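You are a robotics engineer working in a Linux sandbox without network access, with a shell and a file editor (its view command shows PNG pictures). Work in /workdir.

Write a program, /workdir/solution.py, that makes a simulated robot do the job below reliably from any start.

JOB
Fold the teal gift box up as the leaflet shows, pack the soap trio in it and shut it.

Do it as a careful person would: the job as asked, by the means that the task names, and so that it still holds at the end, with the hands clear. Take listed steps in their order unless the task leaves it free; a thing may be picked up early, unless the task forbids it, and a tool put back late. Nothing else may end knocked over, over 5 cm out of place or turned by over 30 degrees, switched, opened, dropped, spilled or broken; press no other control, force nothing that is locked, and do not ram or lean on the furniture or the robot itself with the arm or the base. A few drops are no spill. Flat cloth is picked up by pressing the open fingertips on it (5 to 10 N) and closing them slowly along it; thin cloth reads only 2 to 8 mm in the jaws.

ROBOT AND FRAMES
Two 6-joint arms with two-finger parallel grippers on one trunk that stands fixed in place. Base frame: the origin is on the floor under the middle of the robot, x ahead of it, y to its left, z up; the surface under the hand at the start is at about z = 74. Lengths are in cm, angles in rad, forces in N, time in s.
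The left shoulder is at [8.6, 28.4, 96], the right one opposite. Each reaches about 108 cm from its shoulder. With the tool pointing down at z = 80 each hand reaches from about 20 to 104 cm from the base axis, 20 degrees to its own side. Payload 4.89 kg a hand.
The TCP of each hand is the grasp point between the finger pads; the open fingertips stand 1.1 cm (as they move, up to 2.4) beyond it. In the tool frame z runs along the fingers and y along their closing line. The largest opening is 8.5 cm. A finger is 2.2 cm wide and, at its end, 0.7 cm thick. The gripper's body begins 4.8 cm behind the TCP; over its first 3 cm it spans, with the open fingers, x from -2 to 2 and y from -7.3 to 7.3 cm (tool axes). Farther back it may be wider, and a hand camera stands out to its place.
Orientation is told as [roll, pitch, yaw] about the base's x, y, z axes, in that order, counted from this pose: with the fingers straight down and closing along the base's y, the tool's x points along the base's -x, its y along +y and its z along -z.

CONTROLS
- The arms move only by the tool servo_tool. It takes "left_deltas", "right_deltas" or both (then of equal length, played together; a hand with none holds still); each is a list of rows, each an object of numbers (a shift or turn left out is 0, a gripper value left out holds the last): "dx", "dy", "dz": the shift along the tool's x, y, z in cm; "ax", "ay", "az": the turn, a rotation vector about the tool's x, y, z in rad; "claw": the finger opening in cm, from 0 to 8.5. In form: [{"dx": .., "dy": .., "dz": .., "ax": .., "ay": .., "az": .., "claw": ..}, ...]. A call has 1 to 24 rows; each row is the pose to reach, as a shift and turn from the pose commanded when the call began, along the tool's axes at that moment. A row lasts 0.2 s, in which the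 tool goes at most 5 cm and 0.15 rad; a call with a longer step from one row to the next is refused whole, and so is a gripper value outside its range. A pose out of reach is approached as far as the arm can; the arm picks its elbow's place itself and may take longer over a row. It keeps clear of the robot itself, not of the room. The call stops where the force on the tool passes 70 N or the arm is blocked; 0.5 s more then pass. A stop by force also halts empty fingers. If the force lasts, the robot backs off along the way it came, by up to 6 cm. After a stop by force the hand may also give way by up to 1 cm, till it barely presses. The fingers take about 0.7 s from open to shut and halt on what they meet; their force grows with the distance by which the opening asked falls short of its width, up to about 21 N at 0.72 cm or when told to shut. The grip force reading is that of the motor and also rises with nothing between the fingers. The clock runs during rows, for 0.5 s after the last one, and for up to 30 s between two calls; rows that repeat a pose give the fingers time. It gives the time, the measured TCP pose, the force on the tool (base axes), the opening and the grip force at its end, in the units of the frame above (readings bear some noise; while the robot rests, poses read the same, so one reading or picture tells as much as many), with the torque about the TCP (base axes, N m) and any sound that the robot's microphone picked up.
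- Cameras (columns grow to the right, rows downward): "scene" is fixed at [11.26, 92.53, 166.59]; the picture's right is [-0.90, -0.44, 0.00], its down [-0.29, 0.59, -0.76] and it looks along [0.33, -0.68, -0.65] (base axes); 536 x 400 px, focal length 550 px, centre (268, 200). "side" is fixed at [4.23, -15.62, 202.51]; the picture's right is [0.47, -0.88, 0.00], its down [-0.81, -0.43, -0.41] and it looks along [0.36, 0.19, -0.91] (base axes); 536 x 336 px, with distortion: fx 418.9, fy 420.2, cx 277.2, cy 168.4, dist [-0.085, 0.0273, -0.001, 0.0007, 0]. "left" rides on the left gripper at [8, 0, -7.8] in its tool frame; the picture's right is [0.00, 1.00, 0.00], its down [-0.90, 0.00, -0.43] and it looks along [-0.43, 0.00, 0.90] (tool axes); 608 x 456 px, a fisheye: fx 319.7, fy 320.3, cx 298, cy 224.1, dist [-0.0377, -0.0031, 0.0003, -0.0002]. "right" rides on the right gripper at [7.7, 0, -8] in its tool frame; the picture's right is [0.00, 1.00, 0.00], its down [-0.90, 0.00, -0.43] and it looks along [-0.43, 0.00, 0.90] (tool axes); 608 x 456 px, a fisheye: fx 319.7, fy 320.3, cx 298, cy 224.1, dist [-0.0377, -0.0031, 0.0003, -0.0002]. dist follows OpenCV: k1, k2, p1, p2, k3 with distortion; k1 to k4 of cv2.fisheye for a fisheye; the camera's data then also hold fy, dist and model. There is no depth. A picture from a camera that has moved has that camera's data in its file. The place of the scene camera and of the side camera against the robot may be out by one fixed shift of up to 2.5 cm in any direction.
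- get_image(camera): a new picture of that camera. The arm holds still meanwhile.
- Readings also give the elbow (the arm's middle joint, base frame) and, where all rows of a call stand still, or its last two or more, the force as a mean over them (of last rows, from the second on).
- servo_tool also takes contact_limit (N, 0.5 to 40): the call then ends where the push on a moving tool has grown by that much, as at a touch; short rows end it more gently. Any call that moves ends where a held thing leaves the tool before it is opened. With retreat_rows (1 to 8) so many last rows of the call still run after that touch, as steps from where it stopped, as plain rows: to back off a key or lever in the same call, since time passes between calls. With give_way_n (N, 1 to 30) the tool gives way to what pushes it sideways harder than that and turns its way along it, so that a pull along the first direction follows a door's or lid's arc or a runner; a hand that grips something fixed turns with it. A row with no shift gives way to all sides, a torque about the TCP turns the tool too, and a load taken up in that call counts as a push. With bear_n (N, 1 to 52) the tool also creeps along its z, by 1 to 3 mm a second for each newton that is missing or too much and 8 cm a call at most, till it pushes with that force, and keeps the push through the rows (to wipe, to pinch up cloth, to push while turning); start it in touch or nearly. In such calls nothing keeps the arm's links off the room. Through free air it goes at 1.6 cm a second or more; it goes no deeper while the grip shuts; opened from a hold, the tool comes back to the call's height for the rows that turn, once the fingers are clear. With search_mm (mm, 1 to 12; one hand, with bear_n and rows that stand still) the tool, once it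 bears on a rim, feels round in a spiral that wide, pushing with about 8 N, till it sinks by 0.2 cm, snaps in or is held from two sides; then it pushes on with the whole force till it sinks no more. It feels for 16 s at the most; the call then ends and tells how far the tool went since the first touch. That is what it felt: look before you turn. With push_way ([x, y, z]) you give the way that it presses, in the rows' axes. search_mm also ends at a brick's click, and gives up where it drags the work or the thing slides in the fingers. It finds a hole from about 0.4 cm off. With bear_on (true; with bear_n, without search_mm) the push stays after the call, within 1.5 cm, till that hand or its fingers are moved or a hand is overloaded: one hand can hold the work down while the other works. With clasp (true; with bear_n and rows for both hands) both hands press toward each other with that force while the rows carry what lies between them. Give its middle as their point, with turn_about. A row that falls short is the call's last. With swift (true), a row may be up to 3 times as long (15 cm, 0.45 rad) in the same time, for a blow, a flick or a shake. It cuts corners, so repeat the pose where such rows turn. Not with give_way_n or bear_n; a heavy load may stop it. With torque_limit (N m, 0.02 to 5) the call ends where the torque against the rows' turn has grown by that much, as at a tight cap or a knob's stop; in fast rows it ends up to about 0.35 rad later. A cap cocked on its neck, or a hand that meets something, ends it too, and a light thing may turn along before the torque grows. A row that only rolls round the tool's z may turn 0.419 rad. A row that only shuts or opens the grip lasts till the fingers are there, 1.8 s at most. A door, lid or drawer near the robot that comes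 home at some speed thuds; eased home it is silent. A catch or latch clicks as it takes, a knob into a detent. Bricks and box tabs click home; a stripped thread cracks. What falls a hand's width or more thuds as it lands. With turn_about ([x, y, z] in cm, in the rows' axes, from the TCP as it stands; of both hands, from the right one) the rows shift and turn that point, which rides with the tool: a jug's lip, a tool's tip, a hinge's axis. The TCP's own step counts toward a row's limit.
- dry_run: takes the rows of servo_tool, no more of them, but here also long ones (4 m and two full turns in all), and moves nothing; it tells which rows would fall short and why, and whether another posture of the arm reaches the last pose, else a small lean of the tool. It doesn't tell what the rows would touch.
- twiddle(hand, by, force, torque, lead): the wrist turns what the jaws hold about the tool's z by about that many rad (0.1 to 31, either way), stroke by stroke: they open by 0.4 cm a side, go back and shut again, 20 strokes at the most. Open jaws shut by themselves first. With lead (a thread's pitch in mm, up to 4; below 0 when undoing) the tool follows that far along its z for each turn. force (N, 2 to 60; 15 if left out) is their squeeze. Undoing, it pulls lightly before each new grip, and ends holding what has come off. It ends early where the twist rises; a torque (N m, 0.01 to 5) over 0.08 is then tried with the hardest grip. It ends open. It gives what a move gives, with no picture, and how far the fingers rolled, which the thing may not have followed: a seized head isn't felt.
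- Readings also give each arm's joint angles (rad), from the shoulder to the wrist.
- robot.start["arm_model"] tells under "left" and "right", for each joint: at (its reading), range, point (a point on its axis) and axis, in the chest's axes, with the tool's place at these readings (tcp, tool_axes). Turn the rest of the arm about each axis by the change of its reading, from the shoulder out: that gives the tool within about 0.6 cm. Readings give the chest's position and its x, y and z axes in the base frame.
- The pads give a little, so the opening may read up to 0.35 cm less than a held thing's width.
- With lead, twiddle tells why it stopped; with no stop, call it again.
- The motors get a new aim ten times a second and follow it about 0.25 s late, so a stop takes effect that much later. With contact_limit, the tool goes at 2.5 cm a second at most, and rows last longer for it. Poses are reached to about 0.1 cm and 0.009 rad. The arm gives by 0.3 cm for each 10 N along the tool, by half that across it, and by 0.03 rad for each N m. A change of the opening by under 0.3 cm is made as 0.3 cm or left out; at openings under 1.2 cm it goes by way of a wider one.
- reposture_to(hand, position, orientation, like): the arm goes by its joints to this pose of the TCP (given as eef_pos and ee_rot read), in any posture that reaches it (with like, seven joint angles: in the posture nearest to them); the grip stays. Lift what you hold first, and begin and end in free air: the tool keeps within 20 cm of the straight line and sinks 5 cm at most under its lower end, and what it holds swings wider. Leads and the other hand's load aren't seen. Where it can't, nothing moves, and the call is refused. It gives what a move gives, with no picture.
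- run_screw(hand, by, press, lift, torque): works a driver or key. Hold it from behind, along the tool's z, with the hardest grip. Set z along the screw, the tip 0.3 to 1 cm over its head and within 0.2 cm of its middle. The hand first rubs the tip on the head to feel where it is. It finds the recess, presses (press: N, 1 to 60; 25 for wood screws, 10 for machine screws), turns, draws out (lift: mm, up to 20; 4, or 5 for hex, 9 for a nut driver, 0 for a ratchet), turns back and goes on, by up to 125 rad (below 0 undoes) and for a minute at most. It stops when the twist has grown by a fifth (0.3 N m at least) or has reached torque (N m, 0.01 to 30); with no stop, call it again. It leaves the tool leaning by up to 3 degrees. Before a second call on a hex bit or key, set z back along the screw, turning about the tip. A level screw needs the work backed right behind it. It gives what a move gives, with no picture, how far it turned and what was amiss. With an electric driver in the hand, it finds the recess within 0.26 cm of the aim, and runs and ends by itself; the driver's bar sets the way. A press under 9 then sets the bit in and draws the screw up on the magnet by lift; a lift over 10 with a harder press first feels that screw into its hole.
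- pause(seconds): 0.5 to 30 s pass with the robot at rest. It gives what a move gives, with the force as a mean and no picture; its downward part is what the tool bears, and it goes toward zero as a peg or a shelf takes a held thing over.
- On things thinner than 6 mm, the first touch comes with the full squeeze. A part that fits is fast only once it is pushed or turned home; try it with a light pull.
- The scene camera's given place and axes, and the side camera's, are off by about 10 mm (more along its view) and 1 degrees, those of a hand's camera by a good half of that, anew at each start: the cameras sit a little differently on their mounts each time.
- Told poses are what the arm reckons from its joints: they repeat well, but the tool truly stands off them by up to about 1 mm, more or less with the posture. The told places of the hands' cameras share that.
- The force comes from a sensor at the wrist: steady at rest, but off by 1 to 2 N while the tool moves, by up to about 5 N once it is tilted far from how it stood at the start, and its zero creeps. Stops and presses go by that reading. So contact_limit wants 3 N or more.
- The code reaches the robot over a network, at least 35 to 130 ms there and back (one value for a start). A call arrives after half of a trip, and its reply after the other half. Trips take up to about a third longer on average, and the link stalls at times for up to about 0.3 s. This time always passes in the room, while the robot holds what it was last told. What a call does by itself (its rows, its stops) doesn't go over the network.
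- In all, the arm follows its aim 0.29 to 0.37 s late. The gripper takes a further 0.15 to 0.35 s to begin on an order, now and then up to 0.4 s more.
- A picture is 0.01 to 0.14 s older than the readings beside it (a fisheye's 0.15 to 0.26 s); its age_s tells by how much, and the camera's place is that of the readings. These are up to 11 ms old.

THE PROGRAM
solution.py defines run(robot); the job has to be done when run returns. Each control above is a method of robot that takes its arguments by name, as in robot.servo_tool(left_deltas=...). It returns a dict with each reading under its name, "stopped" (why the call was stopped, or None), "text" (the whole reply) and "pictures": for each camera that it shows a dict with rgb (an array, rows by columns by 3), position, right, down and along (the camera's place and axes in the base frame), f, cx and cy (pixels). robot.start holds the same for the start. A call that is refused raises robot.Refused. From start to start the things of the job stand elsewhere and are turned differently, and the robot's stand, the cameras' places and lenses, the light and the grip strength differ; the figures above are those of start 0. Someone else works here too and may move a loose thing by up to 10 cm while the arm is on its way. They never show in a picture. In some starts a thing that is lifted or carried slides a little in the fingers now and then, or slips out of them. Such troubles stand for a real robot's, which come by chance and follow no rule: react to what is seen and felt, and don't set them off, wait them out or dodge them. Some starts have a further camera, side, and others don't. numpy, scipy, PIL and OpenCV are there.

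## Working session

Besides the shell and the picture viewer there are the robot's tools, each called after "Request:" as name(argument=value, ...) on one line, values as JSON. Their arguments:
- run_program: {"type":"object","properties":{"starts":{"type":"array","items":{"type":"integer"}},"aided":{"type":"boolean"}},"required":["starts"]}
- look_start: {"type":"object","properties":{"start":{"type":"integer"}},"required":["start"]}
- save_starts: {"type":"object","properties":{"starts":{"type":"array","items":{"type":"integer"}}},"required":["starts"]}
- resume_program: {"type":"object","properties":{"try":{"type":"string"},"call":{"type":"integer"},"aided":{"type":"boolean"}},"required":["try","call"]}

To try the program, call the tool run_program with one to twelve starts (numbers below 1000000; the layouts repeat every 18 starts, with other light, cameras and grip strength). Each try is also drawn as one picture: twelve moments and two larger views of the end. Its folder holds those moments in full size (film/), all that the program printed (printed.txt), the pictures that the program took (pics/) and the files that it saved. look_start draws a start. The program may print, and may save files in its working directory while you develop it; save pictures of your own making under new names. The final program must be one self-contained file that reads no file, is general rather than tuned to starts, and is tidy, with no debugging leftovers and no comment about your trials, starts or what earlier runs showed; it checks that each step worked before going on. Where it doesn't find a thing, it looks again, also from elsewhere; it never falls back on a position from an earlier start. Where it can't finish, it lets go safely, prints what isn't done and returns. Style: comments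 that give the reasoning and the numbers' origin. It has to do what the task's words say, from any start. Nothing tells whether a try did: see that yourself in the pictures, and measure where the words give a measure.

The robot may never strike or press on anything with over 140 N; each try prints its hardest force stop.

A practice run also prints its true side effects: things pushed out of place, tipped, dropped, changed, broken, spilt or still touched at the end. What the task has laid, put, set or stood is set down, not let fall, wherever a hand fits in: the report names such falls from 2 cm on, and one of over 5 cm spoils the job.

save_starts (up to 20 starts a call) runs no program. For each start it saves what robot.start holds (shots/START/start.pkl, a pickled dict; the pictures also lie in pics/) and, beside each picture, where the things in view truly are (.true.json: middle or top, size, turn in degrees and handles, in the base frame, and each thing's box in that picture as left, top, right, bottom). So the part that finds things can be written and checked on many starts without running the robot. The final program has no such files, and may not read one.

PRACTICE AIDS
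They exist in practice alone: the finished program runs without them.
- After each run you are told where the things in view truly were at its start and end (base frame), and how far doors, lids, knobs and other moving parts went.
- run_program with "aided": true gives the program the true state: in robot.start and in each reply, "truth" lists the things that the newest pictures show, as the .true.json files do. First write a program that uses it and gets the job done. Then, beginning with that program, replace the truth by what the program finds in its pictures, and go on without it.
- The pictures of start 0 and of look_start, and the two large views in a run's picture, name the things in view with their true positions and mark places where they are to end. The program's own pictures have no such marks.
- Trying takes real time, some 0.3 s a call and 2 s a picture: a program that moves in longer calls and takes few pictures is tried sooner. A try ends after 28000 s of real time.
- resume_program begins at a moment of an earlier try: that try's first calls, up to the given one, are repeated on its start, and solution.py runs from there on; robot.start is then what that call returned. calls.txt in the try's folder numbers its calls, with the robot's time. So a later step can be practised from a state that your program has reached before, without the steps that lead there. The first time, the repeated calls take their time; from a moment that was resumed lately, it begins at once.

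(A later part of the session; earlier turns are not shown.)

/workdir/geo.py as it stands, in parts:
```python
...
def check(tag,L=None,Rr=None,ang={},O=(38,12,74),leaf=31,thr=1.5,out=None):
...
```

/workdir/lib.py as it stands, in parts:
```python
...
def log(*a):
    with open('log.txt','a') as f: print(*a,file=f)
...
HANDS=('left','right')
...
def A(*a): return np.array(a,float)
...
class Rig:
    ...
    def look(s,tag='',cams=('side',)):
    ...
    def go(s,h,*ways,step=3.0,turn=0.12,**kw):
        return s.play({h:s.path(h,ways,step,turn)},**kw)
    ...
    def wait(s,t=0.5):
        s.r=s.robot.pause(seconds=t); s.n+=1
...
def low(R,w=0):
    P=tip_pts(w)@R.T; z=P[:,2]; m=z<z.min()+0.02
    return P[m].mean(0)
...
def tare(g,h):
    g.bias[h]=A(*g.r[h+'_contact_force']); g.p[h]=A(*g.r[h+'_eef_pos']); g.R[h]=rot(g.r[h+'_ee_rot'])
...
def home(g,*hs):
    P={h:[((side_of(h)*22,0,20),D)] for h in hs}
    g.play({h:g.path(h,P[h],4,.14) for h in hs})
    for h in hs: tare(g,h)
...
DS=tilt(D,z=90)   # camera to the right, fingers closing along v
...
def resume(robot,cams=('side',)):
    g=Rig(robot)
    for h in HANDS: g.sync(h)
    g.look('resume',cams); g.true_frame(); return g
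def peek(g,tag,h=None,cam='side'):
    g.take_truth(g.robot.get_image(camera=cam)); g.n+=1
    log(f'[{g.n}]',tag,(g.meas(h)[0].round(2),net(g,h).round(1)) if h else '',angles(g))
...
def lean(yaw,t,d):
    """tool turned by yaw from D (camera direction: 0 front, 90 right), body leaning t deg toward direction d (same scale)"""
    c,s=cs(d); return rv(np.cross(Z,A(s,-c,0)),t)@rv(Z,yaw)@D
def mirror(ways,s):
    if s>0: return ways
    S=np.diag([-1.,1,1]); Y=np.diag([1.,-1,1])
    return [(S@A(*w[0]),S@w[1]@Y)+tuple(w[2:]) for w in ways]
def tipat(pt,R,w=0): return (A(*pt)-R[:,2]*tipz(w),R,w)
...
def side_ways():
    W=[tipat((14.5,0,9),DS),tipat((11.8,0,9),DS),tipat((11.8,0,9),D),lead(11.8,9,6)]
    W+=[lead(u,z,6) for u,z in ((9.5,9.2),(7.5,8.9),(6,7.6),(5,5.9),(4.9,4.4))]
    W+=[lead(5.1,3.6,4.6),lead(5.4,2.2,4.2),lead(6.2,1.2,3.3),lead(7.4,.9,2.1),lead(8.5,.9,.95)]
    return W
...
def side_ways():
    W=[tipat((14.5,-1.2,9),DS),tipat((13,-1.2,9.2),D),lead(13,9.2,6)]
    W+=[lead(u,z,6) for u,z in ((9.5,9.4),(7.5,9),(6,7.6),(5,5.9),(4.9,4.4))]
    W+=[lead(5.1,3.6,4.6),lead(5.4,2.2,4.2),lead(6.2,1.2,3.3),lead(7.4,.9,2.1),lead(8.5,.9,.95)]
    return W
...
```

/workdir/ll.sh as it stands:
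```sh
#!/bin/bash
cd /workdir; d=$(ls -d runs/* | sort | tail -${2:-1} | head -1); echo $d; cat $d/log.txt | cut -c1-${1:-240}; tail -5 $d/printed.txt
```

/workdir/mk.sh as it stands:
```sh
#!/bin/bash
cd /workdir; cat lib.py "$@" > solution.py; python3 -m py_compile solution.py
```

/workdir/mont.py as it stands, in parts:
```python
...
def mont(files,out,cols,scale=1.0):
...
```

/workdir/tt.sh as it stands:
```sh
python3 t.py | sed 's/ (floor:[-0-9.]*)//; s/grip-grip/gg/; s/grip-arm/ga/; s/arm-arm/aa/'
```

```bash
cd /workdir && sed -n 286,326p lib.py; cat geo.py; ./ll.sh 260; ls runs/037*; cat cam.py mont.py
```

```text
        for a in (16,32,top):
            c0,s0=cs(a0); c1,s1=cs(a); cm,sm=cs((a+a0)/2)
            bear(g,h,[(g.cmd(h)[0]+L*(inw*(c0-c1)+Z*(s1-s0))+Z*(.2 if a0==0 else 0),R)],N if a<40 else .8*N,inw*cm-Z*sm,step=.35)
            F=-net(g,h); q=g.meas(h)[0]-p
            log('  a %d adv %.2f dz %.2f C %.1f T %.1f'%(a,q@inw,q[2],F@(inw*c1-Z*s1),F@(inw*s1+Z*c1))); a0=a
            if F@inw<2: ok=False; break
        if ok: return R,e,p+R@e
        g.go(h,(g.cmd(h)[0]+2*Z,R)); N+=3
    raise RuntimeError('scoop')
def ways(W): return [w[:3] for w in W]
def do_front(g):
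    h='right'
    p,R=g.cmd('left'); bear(g,'left',[(p,R)]*2,10,-Z); p=g.cmd('left')[0]
    bear(g,'left',[(p+6.5*V,R)],10,-Z,step=1); rise(g,'left',4)
    g.go(h,((16,-8,22),D,3),step=4,turn=.14)
    g.look('dragged',('side','right')); g.true_frame()
    hold_at(g,'left',(-1.5,3),lean(0,42,-105),45); g.show('hold',['left'])
    g.go(h,((10,-13,10),D,3),step=4,turn=.14)
    R,e,E=scoop3(g,h,(0,-10.93),V,21,5.3,w=3)
    v0=E[1]+5.3
    g.go(h,(at((0,v0-1.9,3.5),R,e),R),step=.7); peek(g,'front',h)
    g.go(h,((0,v0-8,7),R),((14,-10,14),R,0)); peek(g,'front rest',h)
def side_hold(g,h,n=25):
    s=side_of(h); R=lean(90*s,20,90*s)
    hold_at(g,h,(17.9*s,0),R,n,6)
def do_walls(g,t=5):
    h='right'
    rise(g,'left',8); g.go('left',((-14,0,16),)); side_hold(g,'left')
    W=ways(back_push()); p=W[0][0]
    g.go(h,((20,10,24),D,0),((14,p[1]+1,22),W[0][1]),((0,p[1]+1,22),),(p+V,),step=4,turn=.14); tare(g,h)
    for k in (slice(0,3),slice(3,6),slice(6,9),slice(9,10)):
        g.go(h,*W[k],step=1.2); peek(g,'back',h)
    g.wait(t); peek(g,'held',h)
    g.go(h,*W[::-1][1:7],step=2); g.go(h,(g.cmd(h)[0]+A(0,6,10),),((18,8,26),D),step=3); peek(g,'back rest',h)
    W=ways(front_push()); p=W[0][0]
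    g.go(h,((12,-12,14),D,0),(p+A(0,-1.2,4),),(p-1.2*V,),step=4,turn=.14); tare(g,h)
    for k in (slice(0,4),slice(4,7),slice(7,9)):
        g.go(h,*W[k],step=.8); peek(g,'front',h)
    g.wait(t); peek(g,'held',h)
    g.go(h,*W[::-1][1:6],step=1.5); g.go(h,(g.cmd(h)[0]+A(0,-3,2),),((14,-10,12),D),step=3); peek(g,'front rest',h)
def lidpose(C,th,dr=.25):
# offline clearance model: arms as capsules, gripper as boxes, blank as point cloud
import pickle, numpy as np, cv2
from lib import *
AM=pickle.load(open('/workdir/shots/0/start.pkl','rb'))['arm_model']
CH=A(0,0,96); J=[0,1,3,4,5,6]
def fk(h,q):
    m=AM[h]; R=np.eye(3); t=np.zeros(3); P=[];X=[]
    for j,a in zip(J,q):
        p=A(*m['point'][j]); ax=unit(m['axis'][j]); P.append(R@p+t+CH); X.append(R@ax)
        Q=Ro.from_rotvec(ax*(a-m['at'][j])).as_matrix(); t=t+R@(p-Q@p); R=R@Q
    return R@A(*m['tcp'])+t+CH, R@np.array(m['tool_axes']).T, P, X
def ik(h,p,R,q=None):
    q=np.array([AM[h]['at'][j] for j in J]) if q is None else q.copy()
    p0,Ra,_,_=fk(h,q); dv=Ro.from_matrix(R@Ra.T).as_rotvec()
    for f in list(np.linspace(0.05,1,20))+[1]*8:
        pt=p0+(p-p0)*f; Rt=Ro.from_rotvec(dv*f).as_matrix()@Ra
        c,Rc,P,X=fk(h,q); e=np.r_[pt-c,30*Ro.from_matrix(Rt@Rc.T).as_rotvec()]
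        Jm=np.array([np.r_[np.cross(x,c-o),30*x] for o,x in zip(P,X)]).T
        q+=np.linalg.solve(Jm.T@Jm+.01*np.eye(6),Jm.T@e)
    lim=min(min(a-AM[h]['range'][j][0],AM[h]['range'][j][1]-a) for j,a in zip(J,q))
    return q,np.linalg.norm(e),lim
def caps(h,q):
    c,R,P,X=fk(h,q); n=unit(P[1]-P[0]); z=R[:,2]
    off=(P[2]-P[1])@n; el=P[2]-n*off; w1=P[3]; fa=w1+n*((P[2]-w1)@n)
    w1c=w1+n*((P[5]-w1)@n); d=unit(P[5]-w1c)
    return [(P[0]-16*Z,P[0]+2*Z,6),(P[0],P[1]+1*n,6),(P[1],el,5.5),(el+1*n,P[2],6),(P[2],fa,4.3),(fa-1.5*n,w1c,4),(w1c-2*d,P[5],4),(P[5]-2*z,c-13*z,4)]
def boxes(w):
    t=tipz(w); B=[]; ym=6.5+1.3*w/8.5
    for s in (-1,1):
        f=lambda x,y0,y1,z0,z1:B.append((A(0,s*(y0+y1)/2,(z0+z1)/2),A(x,(y1-y0)/2,(z1-z0)/2)))
        f(1.1,w/2,w/2+.8,t-.5,t); f(1.1,w/2,w/2+1.3,t-4.2,t-.5)
        for k in range(5):
            z1=t-4.2-k*(t+3.3)/5; z0=z1-(t+3.3)/5
            f(1.5 if k<3 else 2,w/2*(1-k/5),w/2+2.7+(ym-w/2-2.7)*(k+.7)/5,z0,z1)
        f(2,0,ym,-9.3,-7.5)
    B+=[(A(0,0,-7),A(2,3,2.2)),(A(0,0,-11.7),A(3.6,3.6,2.5)),(A(8.4,0,-10.2),A(1.9,2.1,2.25)),(A(5,0,-12.5),A(2,1.5,1)),(A(-4.5,0,-10),A(1.5,2.5,2.2))]
    return B
def sdf(w,p,R,P,skip=0):
    Q=(P-p)@R; d=np.full(len(P),99.)
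    for i,(c,hs) in enumerate(boxes(w)):
        if skip and i<16 and i%8<2: continue
        q=np.abs(Q-c)-hs; d=np.minimum(d,np.linalg.norm(np.maximum(q,0),axis=1)+np.minimum(q.max(1),0))
    return d
def gpts(w,p,R):
    g=np.array([(a,b,c) for a in (-1,0,1) for b in (-1,0,1) for c in (-1,0,1)])
    return np.concatenate([c+g*hs for c,hs in boxes(w)])@R.T+p
def cpts(C): return np.concatenate([np.column_stack([np.linspace(a,b,12),np.full(12,r)]) for a,b,r in C])
def mir(P,s): return [(s*u,v) for u,v in P]
def panels(a):
    g=lambda k:a.get(k,0); out={}
    def child(T,pt,ax,deg):
        R,t=T; p=A(pt[0],pt[1],.14); Q=rv(ax,deg); return R@Q, t+R@(p-Q@p)
    def put(k,T,poly): out[k]=np.array([(u,v,.14) for u,v in poly])@T[0].T+T[1]
    I=(np.eye(3),np.zeros(3)); put('floor',I,[(-9.32,-5.63),(9.32,-5.63),(9.32,5.65),(-9.32,5.65)])
    for k,sv in (('F',-1),('B',1)):
        T=child(I,(0,5.64*sv),U*sv,g(k)); put(k,T,[(-8.99,5.64*sv),(8.99,5.64*sv),(8.99,10.94*sv),(-8.99,10.94*sv)])
        for n,s in (('L',-1),('R',1)):
            E=child(T,(8.99*s,0),-V*s,g(n+k+'e')); put(n+k+'e',E,[(s*u,sv*v) for u,v in ((8.99,5.85),(13.97,5.85),(13.97,9.05),(11.8,10.45),(8.99,10.65))])
    L=child(T,(0,10.95),U,g('lid')); put('lid',L,[(-8.19,10.95),(8.19,10.95),(8.19,21.92),(-8.19,21.92)])
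    put('tuck',child(L,(0,21.92),U,g('tuck')),[(-7.9,21.92),(7.9,21.92),(7.9,25),(6.4,26.55),(-6.4,26.55),(-7.9,25)])
    for n,s in (('L',-1),('R',1)):
        put(n+'w',child(L,(8.19*s,0),-V*s,g(n+'w')),mir([(8.19,11.3),(11,13),(12.5,15),(12.9,19.5),(8.19,21.3)],s))
        T=I
        for k,u0,u1,hv in (('o',9.32,14.62,5.8),('t',14.62,15.31,5.6),('i',15.31,20.35,5.3)):
            T=child(T,(u0*s,0),-V*s,g(n+k)); put(n+k,T,mir([(u0,-hv),(u1,-hv),(u1,hv),(u0,hv)],s))
    return out
def ppts(P):
    c=P.mean(0); E=np.concatenate([np.linspace(a,b,max(2,int(np.linalg.norm(a-b)/.5))) for a,b in zip(P,np.roll(P,-1,0))])
    return np.concatenate([c+(E-c)*f for f in (1,.8,.6,.4,.2)])
M0=rv(Z,-90)
def check(tag,L=None,Rr=None,ang={},O=(38,12,74),leaf=31,thr=1.5,out=None):
    O=A(*O); G={};s=tag+':'; PN=panels(ang)
    for h,x in (('left',L),('right',Rr)):
        if x is None: continue
        p,R,w=x; p=A(*p); q,e,lim=ik(h,O+M0@p,M0@R); C=[(M0.T@(a-O),M0.T@(b-O),r) for a,b,r in caps(h,q)]
        G[h]=(p,R,w,C,gpts(w,p,R)); s+=f" {h[0]}["+(f' UNREACH {e:.1f}' if e>.1 else '')+(f' lim {lim:.2f}' if lim<.3 else '')
        for k,P in PN.items():
            Q=ppts(P); d=sdf(w,p,R,Q,1).min()-.14
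            if d<thr: s+=f' {k}:{d:.1f}'
            d=sdf(w,p,R,Q).min()-.14
            if d<.3: s+=f' ({k}:{d:.1f})'
        S=cpts(C[4:]); Pn=np.r_[np.column_stack([G[h][4],np.zeros(len(G[h][4]))]),S]
        d=(Pn[:,2]-Pn[:,3])[27*16:].min()
        if d<3: s+=f' table:{d:.1f}'
        dl=np.maximum((leaf+Pn[:,2]*.36-Pn[:,1])*.94,Pn[:,2]-26.5)-Pn[:,3]
        if dl.min()<3: s+=f' leaf:{dl.min():.1f}'
        X=Pn[:,1]+O[0]-Pn[:,3]; db=np.maximum(X-15,Pn[:,2]-Pn[:,3]-7)
        if db.min()<4: s+=f' beam:{db.min():.1f}'
        S0=cpts(C[:3]); d=(np.linalg.norm(Pn[:,None,:3]-S0[None,:,:3],axis=2)-Pn[:,None,3]-S0[None,:,3])[np.r_[:len(G[h][4]),-24:0]].min()
        if d<5: s+=f' self:{d:.1f}'
        s+=']'
    if len(G)==2:
        a,b=G['left'],G['right']; Sa,Sb=cpts(a[3]),cpts(b[3])
        gg=min(sdf(a[2],a[0],a[1],b[4]).min(),sdf(b[2],b[0],b[1],a[4]).min())
        aa=(np.linalg.norm(Sa[:,None,:3]-Sb[None,:,:3],axis=2)-Sa[:,None,3]-Sb[None,:,3]).min()
        ga=min((sdf(a[2],a[0],a[1],Sb[:,:3])-Sb[:,3]).min(),(sdf(b[2],b[0],b[1],Sa[:,:3])-Sa[:,3]).min())
        s+=f' grip-grip {gg:.1f} grip-arm {ga:.1f} arm-arm {aa:.1f}'
    print(s)
runs/037_start1
[3] LOOK resume: ([40.7, 3.7, 74.1], -87.0, 0) F=90 B=86 LFe=89 RFe=89 LBe=88 RBe=89 Lo=0 Lt=-0 Li=0 Ro=0 lid=1 Lw=0 Rw=0
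   step -0.04 [ 1.8 -0.6  2.8]
   step -0.01 [11.1 -2.2  7. ]
   step -0.0 [15.3 -1.7  6.8]
  scooped [-1.87  0.01  3.75] [4.  0.3 1.6] z 0.01
[11] scooped (array([19.65, -0.29,  6.14]), array([4. , 0.3, 1.6])) F=90 B=86 LFe=89 RFe=89 LBe=88 RBe=89 Rt=14 Ri=36 lid=1
[13] side 0 w=0.0 [] (array([18.28, -1.17,  5.66]), array([2.5, 0.2, 0.6])) F=90 B=86 LFe=89 RFe=89 LBe=88 RBe=89 Ro=6 Rt=14 Ri=48 lid=1
[15] side 1 w=0.0 [] (array([16.33, -1.15,  8.  ]), array([ 1.5, -0.2, -1.1])) F=90 B=86 LFe=89 RFe=89 LBe=88 RBe=89 Ro=25 Rt=12 Ri=46 lid=1
[17] side 2 w=0.0 [] (array([14.05, -1.21,  9.56]), array([ 2.3, -0.6,  0.5])) F=90 B=86 LFe=89 RFe=89 LBe=88 RBe=89 Ro=44 Rt=12 Ri=46 lid=1
[19] side 3 w=0.0 [] (array([14.05, -1.18,  9.55]), array([ 0.7,  0.3, -0.6])) F=90 B=86 LFe=89 RFe=89 LBe=88 RBe=89 Ro=51 Rt=7 Ri=36 lid=1
[21] side 4 w=6.0 [] (array([17.17, -1.19,  8.92]), array([ 0.7,  0.3, -1.1])) F=90 B=86 LFe=89 RFe=89 LBe=88 RBe=89 Ro=53 Rt=6 Ri=32 lid=1
[23] side 5 w=6.0 [] (array([14.41, -1.16,  8.68]), array([1.8, 0.4, 2.7])) F=90 B=86 LFe=89 RFe=89 LBe=88 RBe=89 Ro=70 Rt=10 Ri=41 lid=1
[25] side 6 w=6.0 [] (array([12.92, -1.17,  8.35]), array([1.2, 0.1, 1.9])) F=90 B=86 LFe=89 RFe=89 LBe=88 RBe=89 Ro=89 Rt=6 Ri=31 lid=1
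[27] side 7 w=6.16 [] (array([12.12, -1.15,  7.91]), array([1.3, 0.1, 6.3])) F=90 B=86 LFe=89 RFe=90 LBe=88 RBe=90 Ro=90 Rt=9 Ri=37 lid=1
[29] side 8 w=6.28 [] (array([11.62, -1.17,  7.06]), array([1.3, 0.3, 6.7])) F=90 B=86 LFe=89 RFe=90 LBe=88 RBe=90 Ro=90 Rt=12 Ri=42 lid=1
[31] side 9 w=6.24 [] (array([11.06, -1.16,  6.88]), array([5.1, 1.2, 2.1])) F=90 B=86 LFe=89 RFe=90 LBe=88 RBe=91 Ro=90 Rt=18 Ri=43 lid=1
[33] side 10 w=6.33 [] (array([10.07, -1.18,  7.  ]), array([4. , 0.4, 2.1])) F=90 B=86 LFe=89 RFe=90 LBe=88 RBe=91 Ro=90 Rt=19 Ri=43 lid=1
[35] side 11 w=6.36 [] (array([ 8.3 , -1.18,  6.6 ]), array([3.1, 0.5, 2.5])) F=90 B=86 LFe=89 RFe=90 LBe=88 RBe=91 Ro=90 Rt=32 Ri=47 lid=1
[37] side 12 w=5.0 [] (array([ 7.35, -1.15,  5.93]), array([ 0.1, -2.5,  5. ])) F=90 B=86 LFe=89 RFe=90 LBe=88 RBe=90 Ro=90 Rt=48 Ri=55 lid=1
[39] side 13 w=4.36 [] (array([ 7.46, -1.12,  4.51]), array([-0.2,  0.5,  2.3])) F=90 B=86 LFe=89 RFe=90 LBe=88 RBe=89 Ro=89 Rt=92 Ri=51 lid=1
[41] side 14 w=3.28 [] (array([ 7.81, -1.14,  3.57]), array([-0.8,  0.3,  1.1])) F=90 B=86 LFe=89 RFe=89 LBe=88 RBe=89 Ro=89 Rt=96 Ri=55 lid=1
[43] side 15 w=2.4 [] (array([ 8.27, -1.15,  3.35]), array([-4.4, -0.4,  1.8])) F=90 B=86 LFe=89 RFe=89 LBe=88 RBe=89 Ro=89 Rt=92 Ri=70 lid=1
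[45] side 16 w=1.56 [] (array([ 8.66, -1.11,  3.44]), array([-4.3, -1. ,  4.1])) F=90 B=86 LFe=89 RFe=90 LBe=88 RBe=89 Ro=89 Rt=73 Ri=99 lid=1
[47] side 17 w=0.92 [] (array([ 8.95, -1.12,  3.45]), array([-1.6,  0.4,  4.4])) F=90 B=86 LFe=89 RFe=90 LBe=88 RBe=90 Ro=90 Rt=71 Ri=109 lid=1
[52] LOOK side: ([40.7, 3.8, 74.1], -87.0, 0) LFe=89 RFe=90 LBe=88 RBe=90 Lo=0 Lt=-0 Li=0 Ro=90 Rt=75 Ri=104 Lw=0 Rw=0 tuck=1
calls.txt
film
film.png
log.txt
pics
printed.txt
solution.py
import numpy as np, cv2, json
def load(f):
    c=json.load(open(f[:-4]+'.json')); c['rgb']=cv2.imread(f)[:,:,::-1].copy(); return c
def project(c,P):
    d=np.asarray(P,float)-np.array(c['position'])
    x=d@np.array(c['right']);y=d@np.array(c['down']);z=d@np.array(c['along'])
    if c.get('model')=='fisheye':
        r=np.hypot(x,y); t=np.arctan2(r,z); k=c['dist']; t2=t*t
        td=t*(1+t2*(k[0]+t2*(k[1]+t2*(k[2]+t2*k[3])))); s=td/np.maximum(r,1e-9); a,b=x*s,y*s
    else:
        a,b=x/z,y/z
        if 'dist' in c:
            k1,k2,p1,p2,k3=c['dist']; r2=a*a+b*b; s=1+r2*(k1+r2*(k2+r2*k3))
            a,b=a*s+2*p1*a*b+p2*(r2+2*a*a),b*s+p1*(r2+2*b*b)+2*p2*a*b
    return np.stack([c['cx']+c['f']*a,c['cy']+c.get('fy',c['f'])*b],-1)
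def ortho(c,O,U,V,ur,vr,ppc=20,grid=0):
    us=np.arange(ur[0],ur[1],1/ppc); vs=np.arange(vr[1],vr[0],-1/ppc)
    P=np.array(O)+us[None,:,None]*np.array(U)+vs[:,None,None]*np.array(V)
    q=project(c,P).astype(np.float32)
    im=cv2.remap(c['rgb'],q[...,0],q[...,1],cv2.INTER_CUBIC)[:,:,::-1].copy()
    if grid:
        ov=im.copy()
        for u in range(int(np.ceil(ur[0])),int(ur[1])+1,grid):
            x=int(round((u-ur[0])*ppc)); cv2.line(ov,(x,0),(x,im.shape[0]),(0,255,255) if u%5==0 else (255,255,255),1)
            if u%5==0: cv2.putText(im,str(u),(x+2,12),0,.45,(0,0,255),2)
        for v in range(int(np.ceil(vr[0])),int(vr[1])+1,grid):
            y=int(round((vr[1]-v)*ppc)); cv2.line(ov,(0,y),(im.shape[1],y),(0,255,255) if v%5==0 else (255,255,255),1)
            if v%5==0: cv2.putText(im,str(v),(2,y-2),0,.45,(0,0,255),2)
        im=cv2.addWeighted(im,.75,ov,.25,0)
    return im
import cv2, numpy as np, sys
def mont(files,out,cols,scale=1.0):
    ims=[cv2.imread(f) if isinstance(f,str) else f for f in files]
    ims=[cv2.resize(i,None,fx=scale,fy=scale,interpolation=cv2.INTER_AREA if scale<1 else cv2.INTER_CUBIC) for i in ims]
    h=max(i.shape[0] for i in ims); w=max(i.shape[1] for i in ims)
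    rows=(len(ims)+cols-1)//cols
    M=np.zeros((rows*h,cols*w,3),np.uint8)
    for k,i in enumerate(ims):
        r,c=divmod(k,cols); M[r*h:r*h+i.shape[0],c*w:c*w+i.shape[1]]=i
    cv2.imwrite(out,M)
if __name__=='__main__':
    mont(sys.argv[4:],sys.argv[1],int(sys.argv[2]),float(sys.argv[3]))
```

View /workdir/runs/037_start1/film.png

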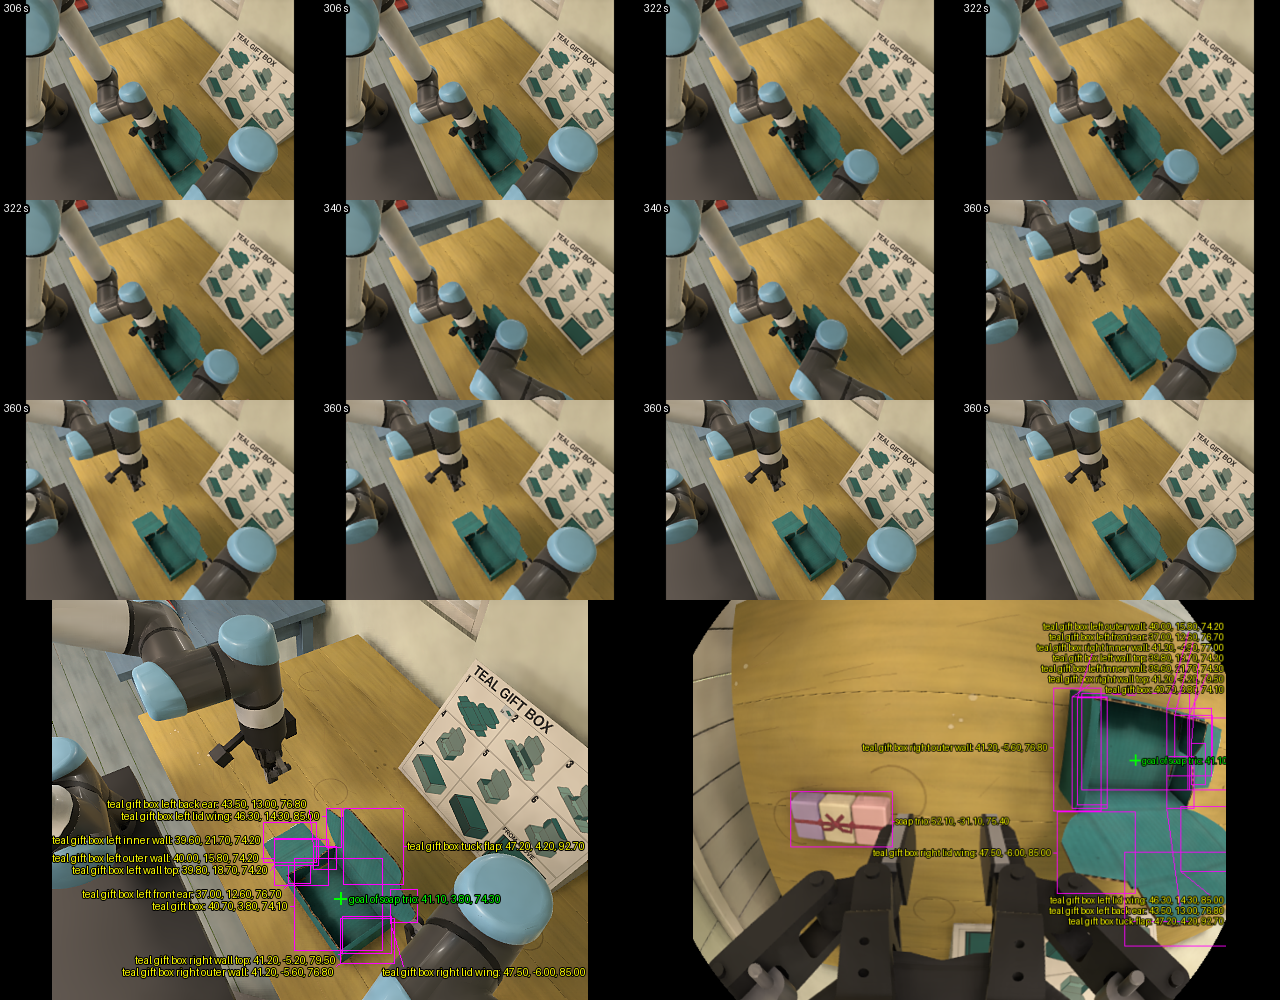

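```bash
cd /workdir && ls runs/037_start1/pics | head -60; tail -30 runs/037_start1/calls.txt | cut -c1-200; cat runs/037_start1/printed.txt | tail; ls v | tail -30
```

```text
220_left.json
220_left.png
221_right.json
221_right.png
222_side.json
222_side.png
231_left.json
231_left.png
233_left.json
233_left.png
235_left.json
235_left.png
237_left.json
237_left.png
239_left.json
239_left.png
241_left.json
241_left.png
243_left.json
243_left.png
245_left.json
245_left.png
247_left.json
247_left.png
249_left.json
249_left.png
251_left.json
251_left.png
254_left.json
254_left.png
256_left.json
256_left.png
258_left.json
258_left.png
260_left.json
260_left.png
262_left.json
262_left.png
264_left.json
264_left.png
266_left.json
266_left.png
268_left.json
268_left.png
273_left.json
273_left.png
274_right.json
274_right.png
203 334.1 s get_image
204 335.3 s servo_tool
205 335.4 s get_image
206 336.6 s servo_tool
207 336.7 s get_image
208 337.9 s servo_tool
209 338.0 s get_image
210 338.9 s servo_tool
211 339.3 s get_image
212 340.5 s servo_tool
213 340.6 s get_image
214 342.6 s servo_tool
215 342.7 s get_image
216 344.6 s servo_tool
217 344.6 s get_image
218 346.5 s servo_tool
219 346.6 s get_image
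220 347.8 s servo_tool
221 347.9 s get_image
222 349.5 s servo_tool
223 349.6 s get_image
224 351.3 s servo_tool
225 351.4 s get_image
226 353.0 s servo_tool
227 353.1 s get_image
228 356.3 s servo_tool
229 357.8 s servo_tool
230 359.8 s servo_tool
231 359.9 s get_image
232 360.0 s get_image
a.png
b.png
```

```bash
cd /workdir && python3 - <<'E'
import cv2
from mont import mont
fs=[f'runs/037_start1/pics/{n}_left.png' for n in (247,251,254,256,258,260,262,264,266,268)]
ims=[cv2.imread(f)[0:300,130:480] for f in fs]
ims+=[cv2.imread('runs/037_start1/pics/273_left.png')[0:300,0:350],cv2.imread('runs/037_start1/pics/274_right.png')[0:300,258:608]]
mont(ims,'v/a.png',4,1.1)
E
```

```text
(no output)
```

View /workdir/v/a.png

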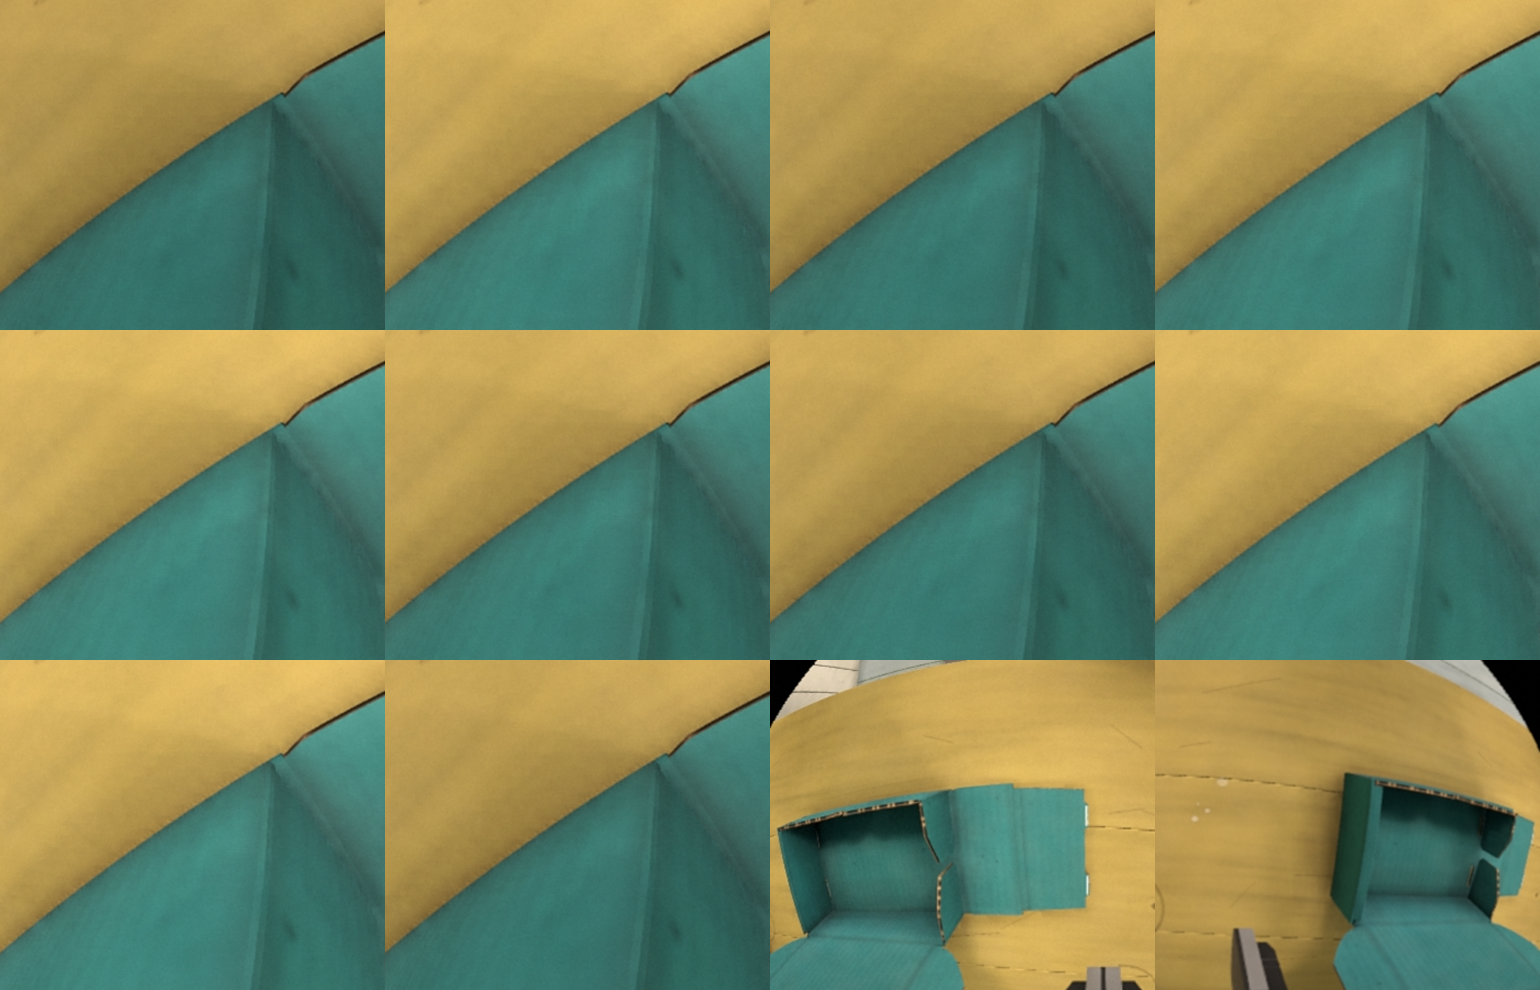

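```bash
cd /workdir && cat > e1.py <<'E'
def run(robot):
    g=resume(robot,('left','right','side'))
    log([k for k in g.r.keys()]); log(g.T['right inner wall'],g.T['right wall top'],g.T['teal gift box'])
    h='right'; R=DS
    g.go('left',((-13,0,17),lean(0,15,-90),8.5))
    g.go(h,tipat((8.8,-1,9),R),tipat((8.8,-1,6.2),R)); tare(g,h)
    for z in (5.8,5.5,5.2,4.9,4.6,4.3):
        g.go(h,tipat((8.8,-1,z),R),step=.2); peek(g,'press %.1f'%z,h,'left'); log('    ',[l for l in g.r['text'].split('\n') if not l.startswith(('left','right','chest','clock'))])
    g.go(h,tipat((8.8,-1,9),R)); peek(g,'rest',h,'left'); g.wait(10); peek(g,'rest',h,'left')
    home(g,*HANDS); g.look('side',('left','right'))
E
./mk.sh e1.py
```

```text
(no output)
```

Request:
resume_program(try="037_start1", call=232, aided=true)

```text
start 1: the program ran to its end; ended at 389 s after 24 calls; force stops 0; side effects: none; picture: runs/038_start1/film.png
truly, at the start (base frame, cm): teal gift box middle [39.3, 22.1, 74.1], turned -88.0 degrees; soap trio middle [49.3, -8.7, 75.4], turned -147.0 degrees; teal gift box inside top [39.7, 22.1, 74.3], turned -88.0 degrees; teal gift box right lid wing middle [56.1, 12.5, 74.1], turned to 0.0 degrees (shut 90.0, open 0.0); teal gift box right back ear middle [47.8, 10.9, 74.1], turned to 0.0 degrees (shut 90.0, open 0.0); leaflet middle [81.5, 4.7, 87.3], turned -91.0 degrees; teal gift box left lid wing middle [55.5, 32.7, 74.1], turned to 0.0 degrees (shut 90.0, open 0.0); teal gift box left back ear middle [47.1, 33.8, 74.1], turned to 0.0 degrees (shut 90.0, open 0.0); teal gift box left inner wall middle [38.8, 40.0, 74.1], turned to 0.0 degrees (shut 90.0, open 0.0); teal gift box right inner wall middle [39.8, 4.2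, 74.1], turned to 0.0 degrees (shut 90.0, open 0.0); teal gift box right wall top middle [39.7, 7.2, 74.1], turned to 0.0 degrees (shut 90.0, open 0.0); teal gift box left wall top middle [38.8, 37.1, 74.1], turned to 0.0 degrees (shut 90.0, open 0.0); teal gift box right outer wall middle [39.6, 10.1, 74.1], turned to -0.0 degrees (shut 90.0, open 0.0); teal gift box left outer wall middle [38.9, 34.1, 74.1], turned to -0.0 degrees (shut 90.0, open 0.0); teal gift box lid middle [55.7, 22.6, 74.1], turned to -0.0 degrees (shut 90.0, open 0.0); teal gift box back wall middle [47.6, 22.4, 74.1], turned to -0.0 degrees (shut 90.0, open 0.0)
truly, at the end (base frame, cm): teal gift box middle [40.7, 3.8, 74.1], turned -87.0 degrees; soap trio middle [52.1, -31.1, 75.4], turned -90.0 degrees; teal gift box inside top [41.1, 3.8, 74.3], turned -87.0 degrees; teal gift box right lid wing middle [47.1, -6.0, 85.1], turned to 0.1 degrees (shut 90.0, open 0.0); teal gift box left lid wing middle [45.9, 14.2, 85.1], turned to 0.4 degrees (shut 90.0, open 0.0); teal gift box right wall top middle [41.2, -5.2, 79.5], turned to 90.2 degrees (shut 90.0, open 0.0); teal gift box left inner wall middle [39.6, 21.7, 74.2], turned to 0.3 degrees (shut 90.0, open 0.0); teal gift box left wall top middle [39.8, 18.7, 74.2], turned to -0.3 degrees (shut 90.0, open 0.0); teal gift box right outer wall middle [41.2, -5.6, 76.8], turned to 89.5 degrees (shut 90.0, open 0.0); teal gift box right inner wall middle [41.2, -4.9, 76.8], turned to 89.1 degrees (shut 90.0, open 0.0); teal gift box right back ear middle [44.4, -5.0, 76.7], turned to 89.5 degrees (shut 90.0, open 0.0); teal gift box left back ear middle [43.4, 13.0, 76.7], turned to 88.4 degrees (shut 90.0, open 0.0); teal gift box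 right front ear middle [38.0, -5.4, 76.7], turned to 89.5 degrees (shut 90.0, open 0.0); teal gift box left front ear middle [37.0, 12.6, 76.7], turned to 89.1 degrees (shut 90.0, open 0.0); teal gift box left outer wall middle [40.0, 15.7, 74.2], turned to 0.1 degrees (shut 90.0, open 0.0); teal gift box tuck flap middle [46.6, 4.1, 92.7], turned to 0.8 degrees (shut 90.0, open 0.0)
truly, parts that move: teal gift box right lid wing turns from 90 (shut) to 0 (open) degrees: 0 at the start, 0 to 0.1 on the way, 0.1 at the end; teal gift box right back ear turns from 90 (shut) to 0 (open) degrees: 0 at the start, 0 to 90.8 on the way, 89.5 at the end; teal gift box left lid wing turns from 90 (shut) to 0 (open) degrees: 0 at the start, 0 to 0.4 on the way, 0.4 at the end; teal gift box left back ear turns from 90 (shut) to 0 (open) degrees: 0 at the start, 0 to 88.5 on the way, 88.4 at the end; teal gift box left inner wall turns from 90 (shut) to 0 (open) degrees: 0 at the start, 0 to 0.3 on the way, 0.3 at the end; teal gift box right inner wall turns from 90 (shut) to 0 (open) degrees: 0 at the start, 0 to 108.9 on the way, 89.1 at the end; teal gift box right wall top turns from 90 (shut) to 0 (open) degrees: 0 at the start, -0.4 to 95.9 on the way, 90.2 at the end; teal gift box left wall top turns from 90 (shut) to 0 (open) degrees: 0 at the start, -0.3 to 0 on the way, -0.3 at the end
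```

```bash
cd /workdir && ./ll.sh 900
```

```text
runs/038_start1
[3] LOOK resume: ([40.7, 3.8, 74.1], -87.0, 0) LFe=89 RFe=90 LBe=88 RBe=90 Lo=0 Lt=-0 Li=0 Ro=90 Rt=75 Ri=104 Lw=0 Rw=0 tuck=1
['stopped', 'text', 'clock', 'left_eef_pos', 'left_ee_rot', 'left_contact_force', 'left_moment', 'left_width', 'left_grip_force', 'left_joint angles', 'left_elbow', 'right_eef_pos', 'right_ee_rot', 'right_contact_force', 'right_moment', 'right_width', 'right_grip_force', 'right_joint angles', 'right_elbow', 'chest position', 'chest axes', 'taken', 'truth', 'pictures', 'arm_model']
{'name': 'teal gift box right inner wall', 'centre': [41.2, -4.9, 77.0], 'handles': [[41.2, -4.8, 75.2]], 'moves': 'turns', 'axis': [-1.0, -0.06, 0.0], 'pivot': [41.2, -4.9, 79.6], 'now': 104.1, 'shut_open': [90.0, 0.0]} {'name': 'teal gift box right wall top', 'centre': [41.2, -5.2, 79.5], 'moves': 'turns', 'axis': [-1.0, -0.06, 0.0], 'pivot': [41.2, -5.6, 79.5], 'now': 74.8, 'shut_open': [90.0, 0.0]} {'name': 'teal gift box', 'centre': [40.7, 3.8, 74.1], 'size': [18.6, 11.3, 0.3], 'yaw': -87.0, 'tilt': 0, 'foot_top_z': [74.0, 74.3]}
[7] press 5.8 (array([ 8.78, -0.95,  8.19]), array([ 0.4, -0.3, -0.5])) F=90 B=86 LFe=89 RFe=90 LBe=88 RBe=90 Ro=90 Rt=75 Ri=104 lid=1 tuck=1
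     []
[9] press 5.5 (array([ 8.78, -0.94,  8.07]), array([ 0.2, -0.8,  3.4])) F=90 B=88 LFe=89 RFe=90 LBe=88 RBe=90 Ro=90 Rt=80 Ri=99 lid=1 tuck=1
     ['heard: click, click']
[11] press 5.2 (array([ 8.78, -0.95,  8.04]), array([-0.2, -1.3, 11.8])) F=90 B=88 LFe=89 RFe=90 LBe=88 RBe=90 Ro=90 Rt=81 Ri=98 lid=1 tuck=1
     []
[13] press 4.9 (array([ 8.71, -0.92,  7.99]), array([-1.1, -2.4, 16.7])) F=90 B=88 LFe=89 RFe=90 LBe=88 RBe=90 Ro=90 Rt=86 Ri=93 lid=1 tuck=1
     []
[15] press 4.6 (array([ 8.67, -0.92,  7.95]), array([-0.4, -4.5, 24.4])) F=90 B=88 LFe=89 RFe=90 LBe=88 RBe=90 Ro=90 Rt=90 Ri=91 lid=1 tuck=1
     []
[17] press 4.3 (array([ 8.66, -0.93,  7.92]), array([ 1.1, -5.5, 29.6])) F=90 B=88 LFe=89 RFe=90 LBe=88 RBe=90 Ro=90 Rt=91 Ri=89 lid=1 tuck=1
     []
[19] rest (array([ 8.79, -0.99, 11.4 ]), array([ 0.5, -0.2, -0.5])) F=90 B=88 LFe=89 RFe=90 LBe=88 RBe=90 Ro=90 Rt=90 Ri=89 lid=1 tuck=1
[21] rest (array([ 8.79, -0.99, 11.4 ]), array([ 0.2, -0.2, -0.7])) F=90 B=88 LFe=89 RFe=90 LBe=88 RBe=90 Ro=90 Rt=90 Ri=89 lid=1 tuck=1
[24] LOOK side: ([40.7, 3.8, 74.1], -87.0, 0) LFe=89 RFe=90 LBe=88 RBe=90 Lo=0 Lt=-0 Li=0 Ro=90 Rt=90 Ri=89 Lw=0 Rw=0 tuck=1
```

```bash
cd /workdir && cat > t.py <<'E'
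from geo import *
ang=dict(F=90,B=88,LFe=89,RFe=89,LBe=89,RBe=89,Ro=90,Rt=90,Ri=90)
for uv,R in (((3,-1),lean(40,26,70)),((2,-1),lean(40,26,70)),((3,-1),lean(20,20,70)),((4,-1),lean(0,15,70)),((4,-1),lean(90,20,70)),((3,-1),lean(90,26,80))):
    H=(A(*uv,.28)-low(R),R,0)
    print(uv)
    for k,w in enumerate(mirror(side_ways(),-1)):
        if k in (0,5,8,11,14,17): check(str(k),L=w,Rr=H,ang=ang,O=(40,3,74))
E
./tt.sh
```

```text
(3, -1)
0: l[] r[ F:0.6 RFe:1.4 RBe:1.0 Ro:-0.1 (Ro:-0.1) Rt:-0.4 (Rt:-0.4) Ri:-0.4 (Ri:-0.4)] gg 12.7 ga 16.2 aa 19.1
5: l[] r[ F:0.6 RFe:1.4 RBe:1.0 Ro:-0.1 (Ro:-0.1) Rt:-0.4 (Rt:-0.4) Ri:-0.4 (Ri:-0.4)] gg 8.3 ga 11.6 aa 16.0
8: l[ Lw:1.2] r[ F:0.6 RFe:1.4 RBe:1.0 Ro:-0.1 (Ro:-0.1) Rt:-0.4 (Rt:-0.4) Ri:-0.4 (Ri:-0.4)] gg 5.2 ga 8.7 aa 12.8
11: l[ lid:1.2 tuck:1.3 Lw:1.2] r[ F:0.6 RFe:1.4 RBe:1.0 Ro:-0.1 (Ro:-0.1) Rt:-0.4 (Rt:-0.4) Ri:-0.4 (Ri:-0.4)] gg 2.1 ga 5.3 aa 9.5
14: l[ LFe:0.5 (LFe:0.3) lid:1.1 tuck:1.4 Lw:1.1] r[ F:0.6 RFe:1.4 RBe:1.0 Ro:-0.1 (Ro:-0.1) Rt:-0.4 (Rt:-0.4) Ri:-0.4 (Ri:-0.4)] gg 1.3 ga 5.4 aa 8.5
17: l[ LFe:0.2 (LFe:0.1) LBe:1.3 lid:1.1 Lw:1.1] r[ F:0.6 RFe:1.4 RBe:1.0 Ro:-0.1 (Ro:-0.1) Rt:-0.4 (Rt:-0.4) Ri:-0.4 (Ri:-0.4)] gg 2.7 ga 6.9 aa 9.6
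(2, -1)
0: l[] r[ F:0.7 RBe:1.4 Ro:0.0 (Ro:0.0) Rt:0.1 (Rt:0.1) Ri:0.2 (Ri:0.2)] gg 11.7 ga 15.3 aa 18.1
5: l[] r[ F:0.7 RBe:1.4 Ro:0.0 (Ro:0.0) Rt:0.1 (Rt:0.1) Ri:0.2 (Ri:0.2)] gg 7.4 ga 10.6 aa 15.0
8: l[ Lw:1.2] r[ F:0.7 RBe:1.4 Ro:0.0 (Ro:0.0) Rt:0.1 (Rt:0.1) Ri:0.2 (Ri:0.2)] gg 4.2 ga 7.7 aa 11.9
11: l[ lid:1.2 tuck:1.3 Lw:1.2] r[ F:0.7 RBe:1.4 Ro:0.0 (Ro:0.0) Rt:0.1 (Rt:0.1) Ri:0.2 (Ri:0.2)] gg 1.1 ga 4.3 aa 8.5
14: l[ LFe:0.5 (LFe:0.3) lid:1.1 tuck:1.4 Lw:1.1] r[ F:0.7 RBe:1.4 Ro:0.0 (Ro:0.0) Rt:0.1 (Rt:0.1) Ri:0.2 (Ri:0.2)] gg 0.6 ga 4.4 aa 7.5
17: l[ LFe:0.2 (LFe:0.1) LBe:1.3 lid:1.1 Lw:1.1] r[ F:0.7 RBe:1.4 Ro:0.0 (Ro:0.0) Rt:0.1 (Rt:0.1) Ri:0.2 (Ri:0.2)] gg 1.8 ga 6.0 aa 8.6
(3, -1)
0: l[] r[ RFe:1.0 RBe:1.2 lid:0.9 Ro:-0.0 (Ro:-0.0) Rt:-0.4 (Rt:-0.4) Ri:-0.3 (Ri:-0.3)] gg 11.4 ga 14.6 aa 17.8
5: l[] r[ RFe:1.0 RBe:1.2 lid:0.9 Ro:-0.0 (Ro:-0.0) Rt:-0.4 (Rt:-0.4) Ri:-0.3 (Ri:-0.3)] gg 6.8 ga 10.3 aa 14.7
8: l[ Lw:1.2] r[ RFe:1.0 RBe:1.2 lid:0.9 Ro:-0.0 (Ro:-0.0) Rt:-0.4 (Rt:-0.4) Ri:-0.3 (Ri:-0.3)] gg 3.6 ga 7.5 aa 11.5
11: l[ lid:1.2 tuck:1.3 Lw:1.2] r[ RFe:1.0 RBe:1.2 lid:0.9 Ro:-0.0 (Ro:-0.0) Rt:-0.4 (Rt:-0.4) Ri:-0.3 (Ri:-0.3)] gg 0.3 ga 4.1 aa 8.2
14: l[ LFe:0.5 (LFe:0.3) lid:1.1 tuck:1.4 Lw:1.1] r[ RFe:1.0 RBe:1.2 lid:0.9 Ro:-0.0 (Ro:-0.0) Rt:-0.4 (Rt:-0.4) Ri:-0.3 (Ri:-0.3)] gg -0.1 ga 4.0 aa 7.2
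17: l[ LFe:0.2 (LFe:0.1) LBe:1.3 lid:1.1 Lw:1.1] r[ RFe:1.0 RBe:1.2 lid:0.9 Ro:-0.0 (Ro:-0.0) Rt:-0.4 (Rt:-0.4) Ri:-0.3 (Ri:-0.3)] gg 1.3 ga 5.0 aa 8.3
(4, -1)
0: l[] r[ RFe:0.2 (RFe:0.2) RBe:0.6 lid:0.7 Rw:0.7 Ro:-0.0 (Ro:-0.0) Rt:-0.5 (Rt:-0.5) Ri:-0.5 (Ri:-0.5)] gg 12.2 ga 15.2 aa 17.9
5: l[] r[ RFe:0.2 (RFe:0.2) RBe:0.6 lid:0.7 Rw:0.7 Ro:-0.0 (Ro:-0.0) Rt:-0.5 (Rt:-0.5) Ri:-0.5 (Ri:-0.5)] gg 7.5 ga 10.5 aa 14.7
8: l[ Lw:1.2] r[ RFe:0.2 (RFe:0.2) RBe:0.6 lid:0.7 Rw:0.7 Ro:-0.0 (Ro:-0.0) Rt:-0.5 (Rt:-0.5) Ri:-0.5 (Ri:-0.5)] gg 4.4 ga 7.6 aa 11.6
11: l[ lid:1.2 tuck:1.3 Lw:1.2] r[ RFe:0.2 (RFe:0.2) RBe:0.6 lid:0.7 Rw:0.7 Ro:-0.0 (Ro:-0.0) Rt:-0.5 (Rt:-0.5) Ri:-0.5 (Ri:-0.5)] gg 1.0 ga 4.2 aa 8.2
14: l[ LFe:0.5 (LFe:0.3) lid:1.1 tuck:1.4 Lw:1.1] r[ RFe:0.2 (RFe:0.2) RBe:0.6 lid:0.7 Rw:0.7 Ro:-0.0 (Ro:-0.0) Rt:-0.5 (Rt:-0.5) Ri:-0.5 (Ri:-0.5)] gg 0.5 ga 4.6 aa 7.3
17: l[ LFe:0.2 (LFe:0.1) LBe:1.3 lid:1.1 Lw:1.1] r[ RFe:0.2 (RFe:0.2) RBe:0.6 lid:0.7 Rw:0.7 Ro:-0.0 (Ro:-0.0) Rt:-0.5 (Rt:-0.5) Ri:-0.5 (Ri:-0.5)] gg 2.1 ga 5.6 aa 8.4
(4, -1)
0: l[] r[ F:-0.0 (F:-0.0) lid:1.4 Rw:1.4] gg 12.9 ga 15.9 aa 18.5
5: l[] r[ F:-0.0 (F:-0.0) lid:1.4 Rw:1.4] gg 8.2 ga 11.0 aa 15.4
8: l[ Lw:1.2] r[ F:-0.0 (F:-0.0) lid:1.4 Rw:1.4] gg 5.1 ga 8.2 aa 12.2
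11: l[ lid:1.2 tuck:1.3 Lw:1.2] r[ F:-0.0 (F:-0.0) lid:1.4 Rw:1.4] gg 1.7 ga 4.8 aa 8.9
14: l[ LFe:0.5 (LFe:0.3) lid:1.1 tuck:1.4 Lw:1.1] r[ F:-0.0 (F:-0.0) lid:1.4 Rw:1.4] gg 1.4 ga 5.0 aa 7.9
17: l[ LFe:0.2 (LFe:0.1) LBe:1.3 lid:1.1 Lw:1.1] r[ F:-0.0 (F:-0.0) lid:1.4 Rw:1.4] gg 2.9 ga 6.4 aa 9.0
(3, -1)
0: l[] r[ F:0.1 (F:0.1) lid:0.9 Rw:1.0] gg 13.3 ga 16.2 aa 19.3
5: l[] r[ F:0.1 (F:0.1) lid:0.9 Rw:1.0] gg 8.5 ga 11.8 aa 16.2
8: l[ Lw:1.2] r[ F:0.1 (F:0.1) lid:0.9 Rw:1.0] gg 5.4 ga 8.9 aa 13.0
11: l[ lid:1.2 tuck:1.3 Lw:1.2] r[ F:0.1 (F:0.1) lid:0.9 Rw:1.0] gg 2.0 ga 5.5 aa 9.7
14: l[ LFe:0.5 (LFe:0.3) lid:1.1 tuck:1.4 Lw:1.1] r[ F:0.1 (F:0.1) lid:0.9 Rw:1.0] gg 1.8 ga 5.6 aa 8.6
17: l[ LFe:0.2 (LFe:0.1) LBe:1.3 lid:1.1 Lw:1.1] r[ F:0.1 (F:0.1) lid:0.9 Rw:1.0] gg 3.4 ga 6.7 aa 9.7
```

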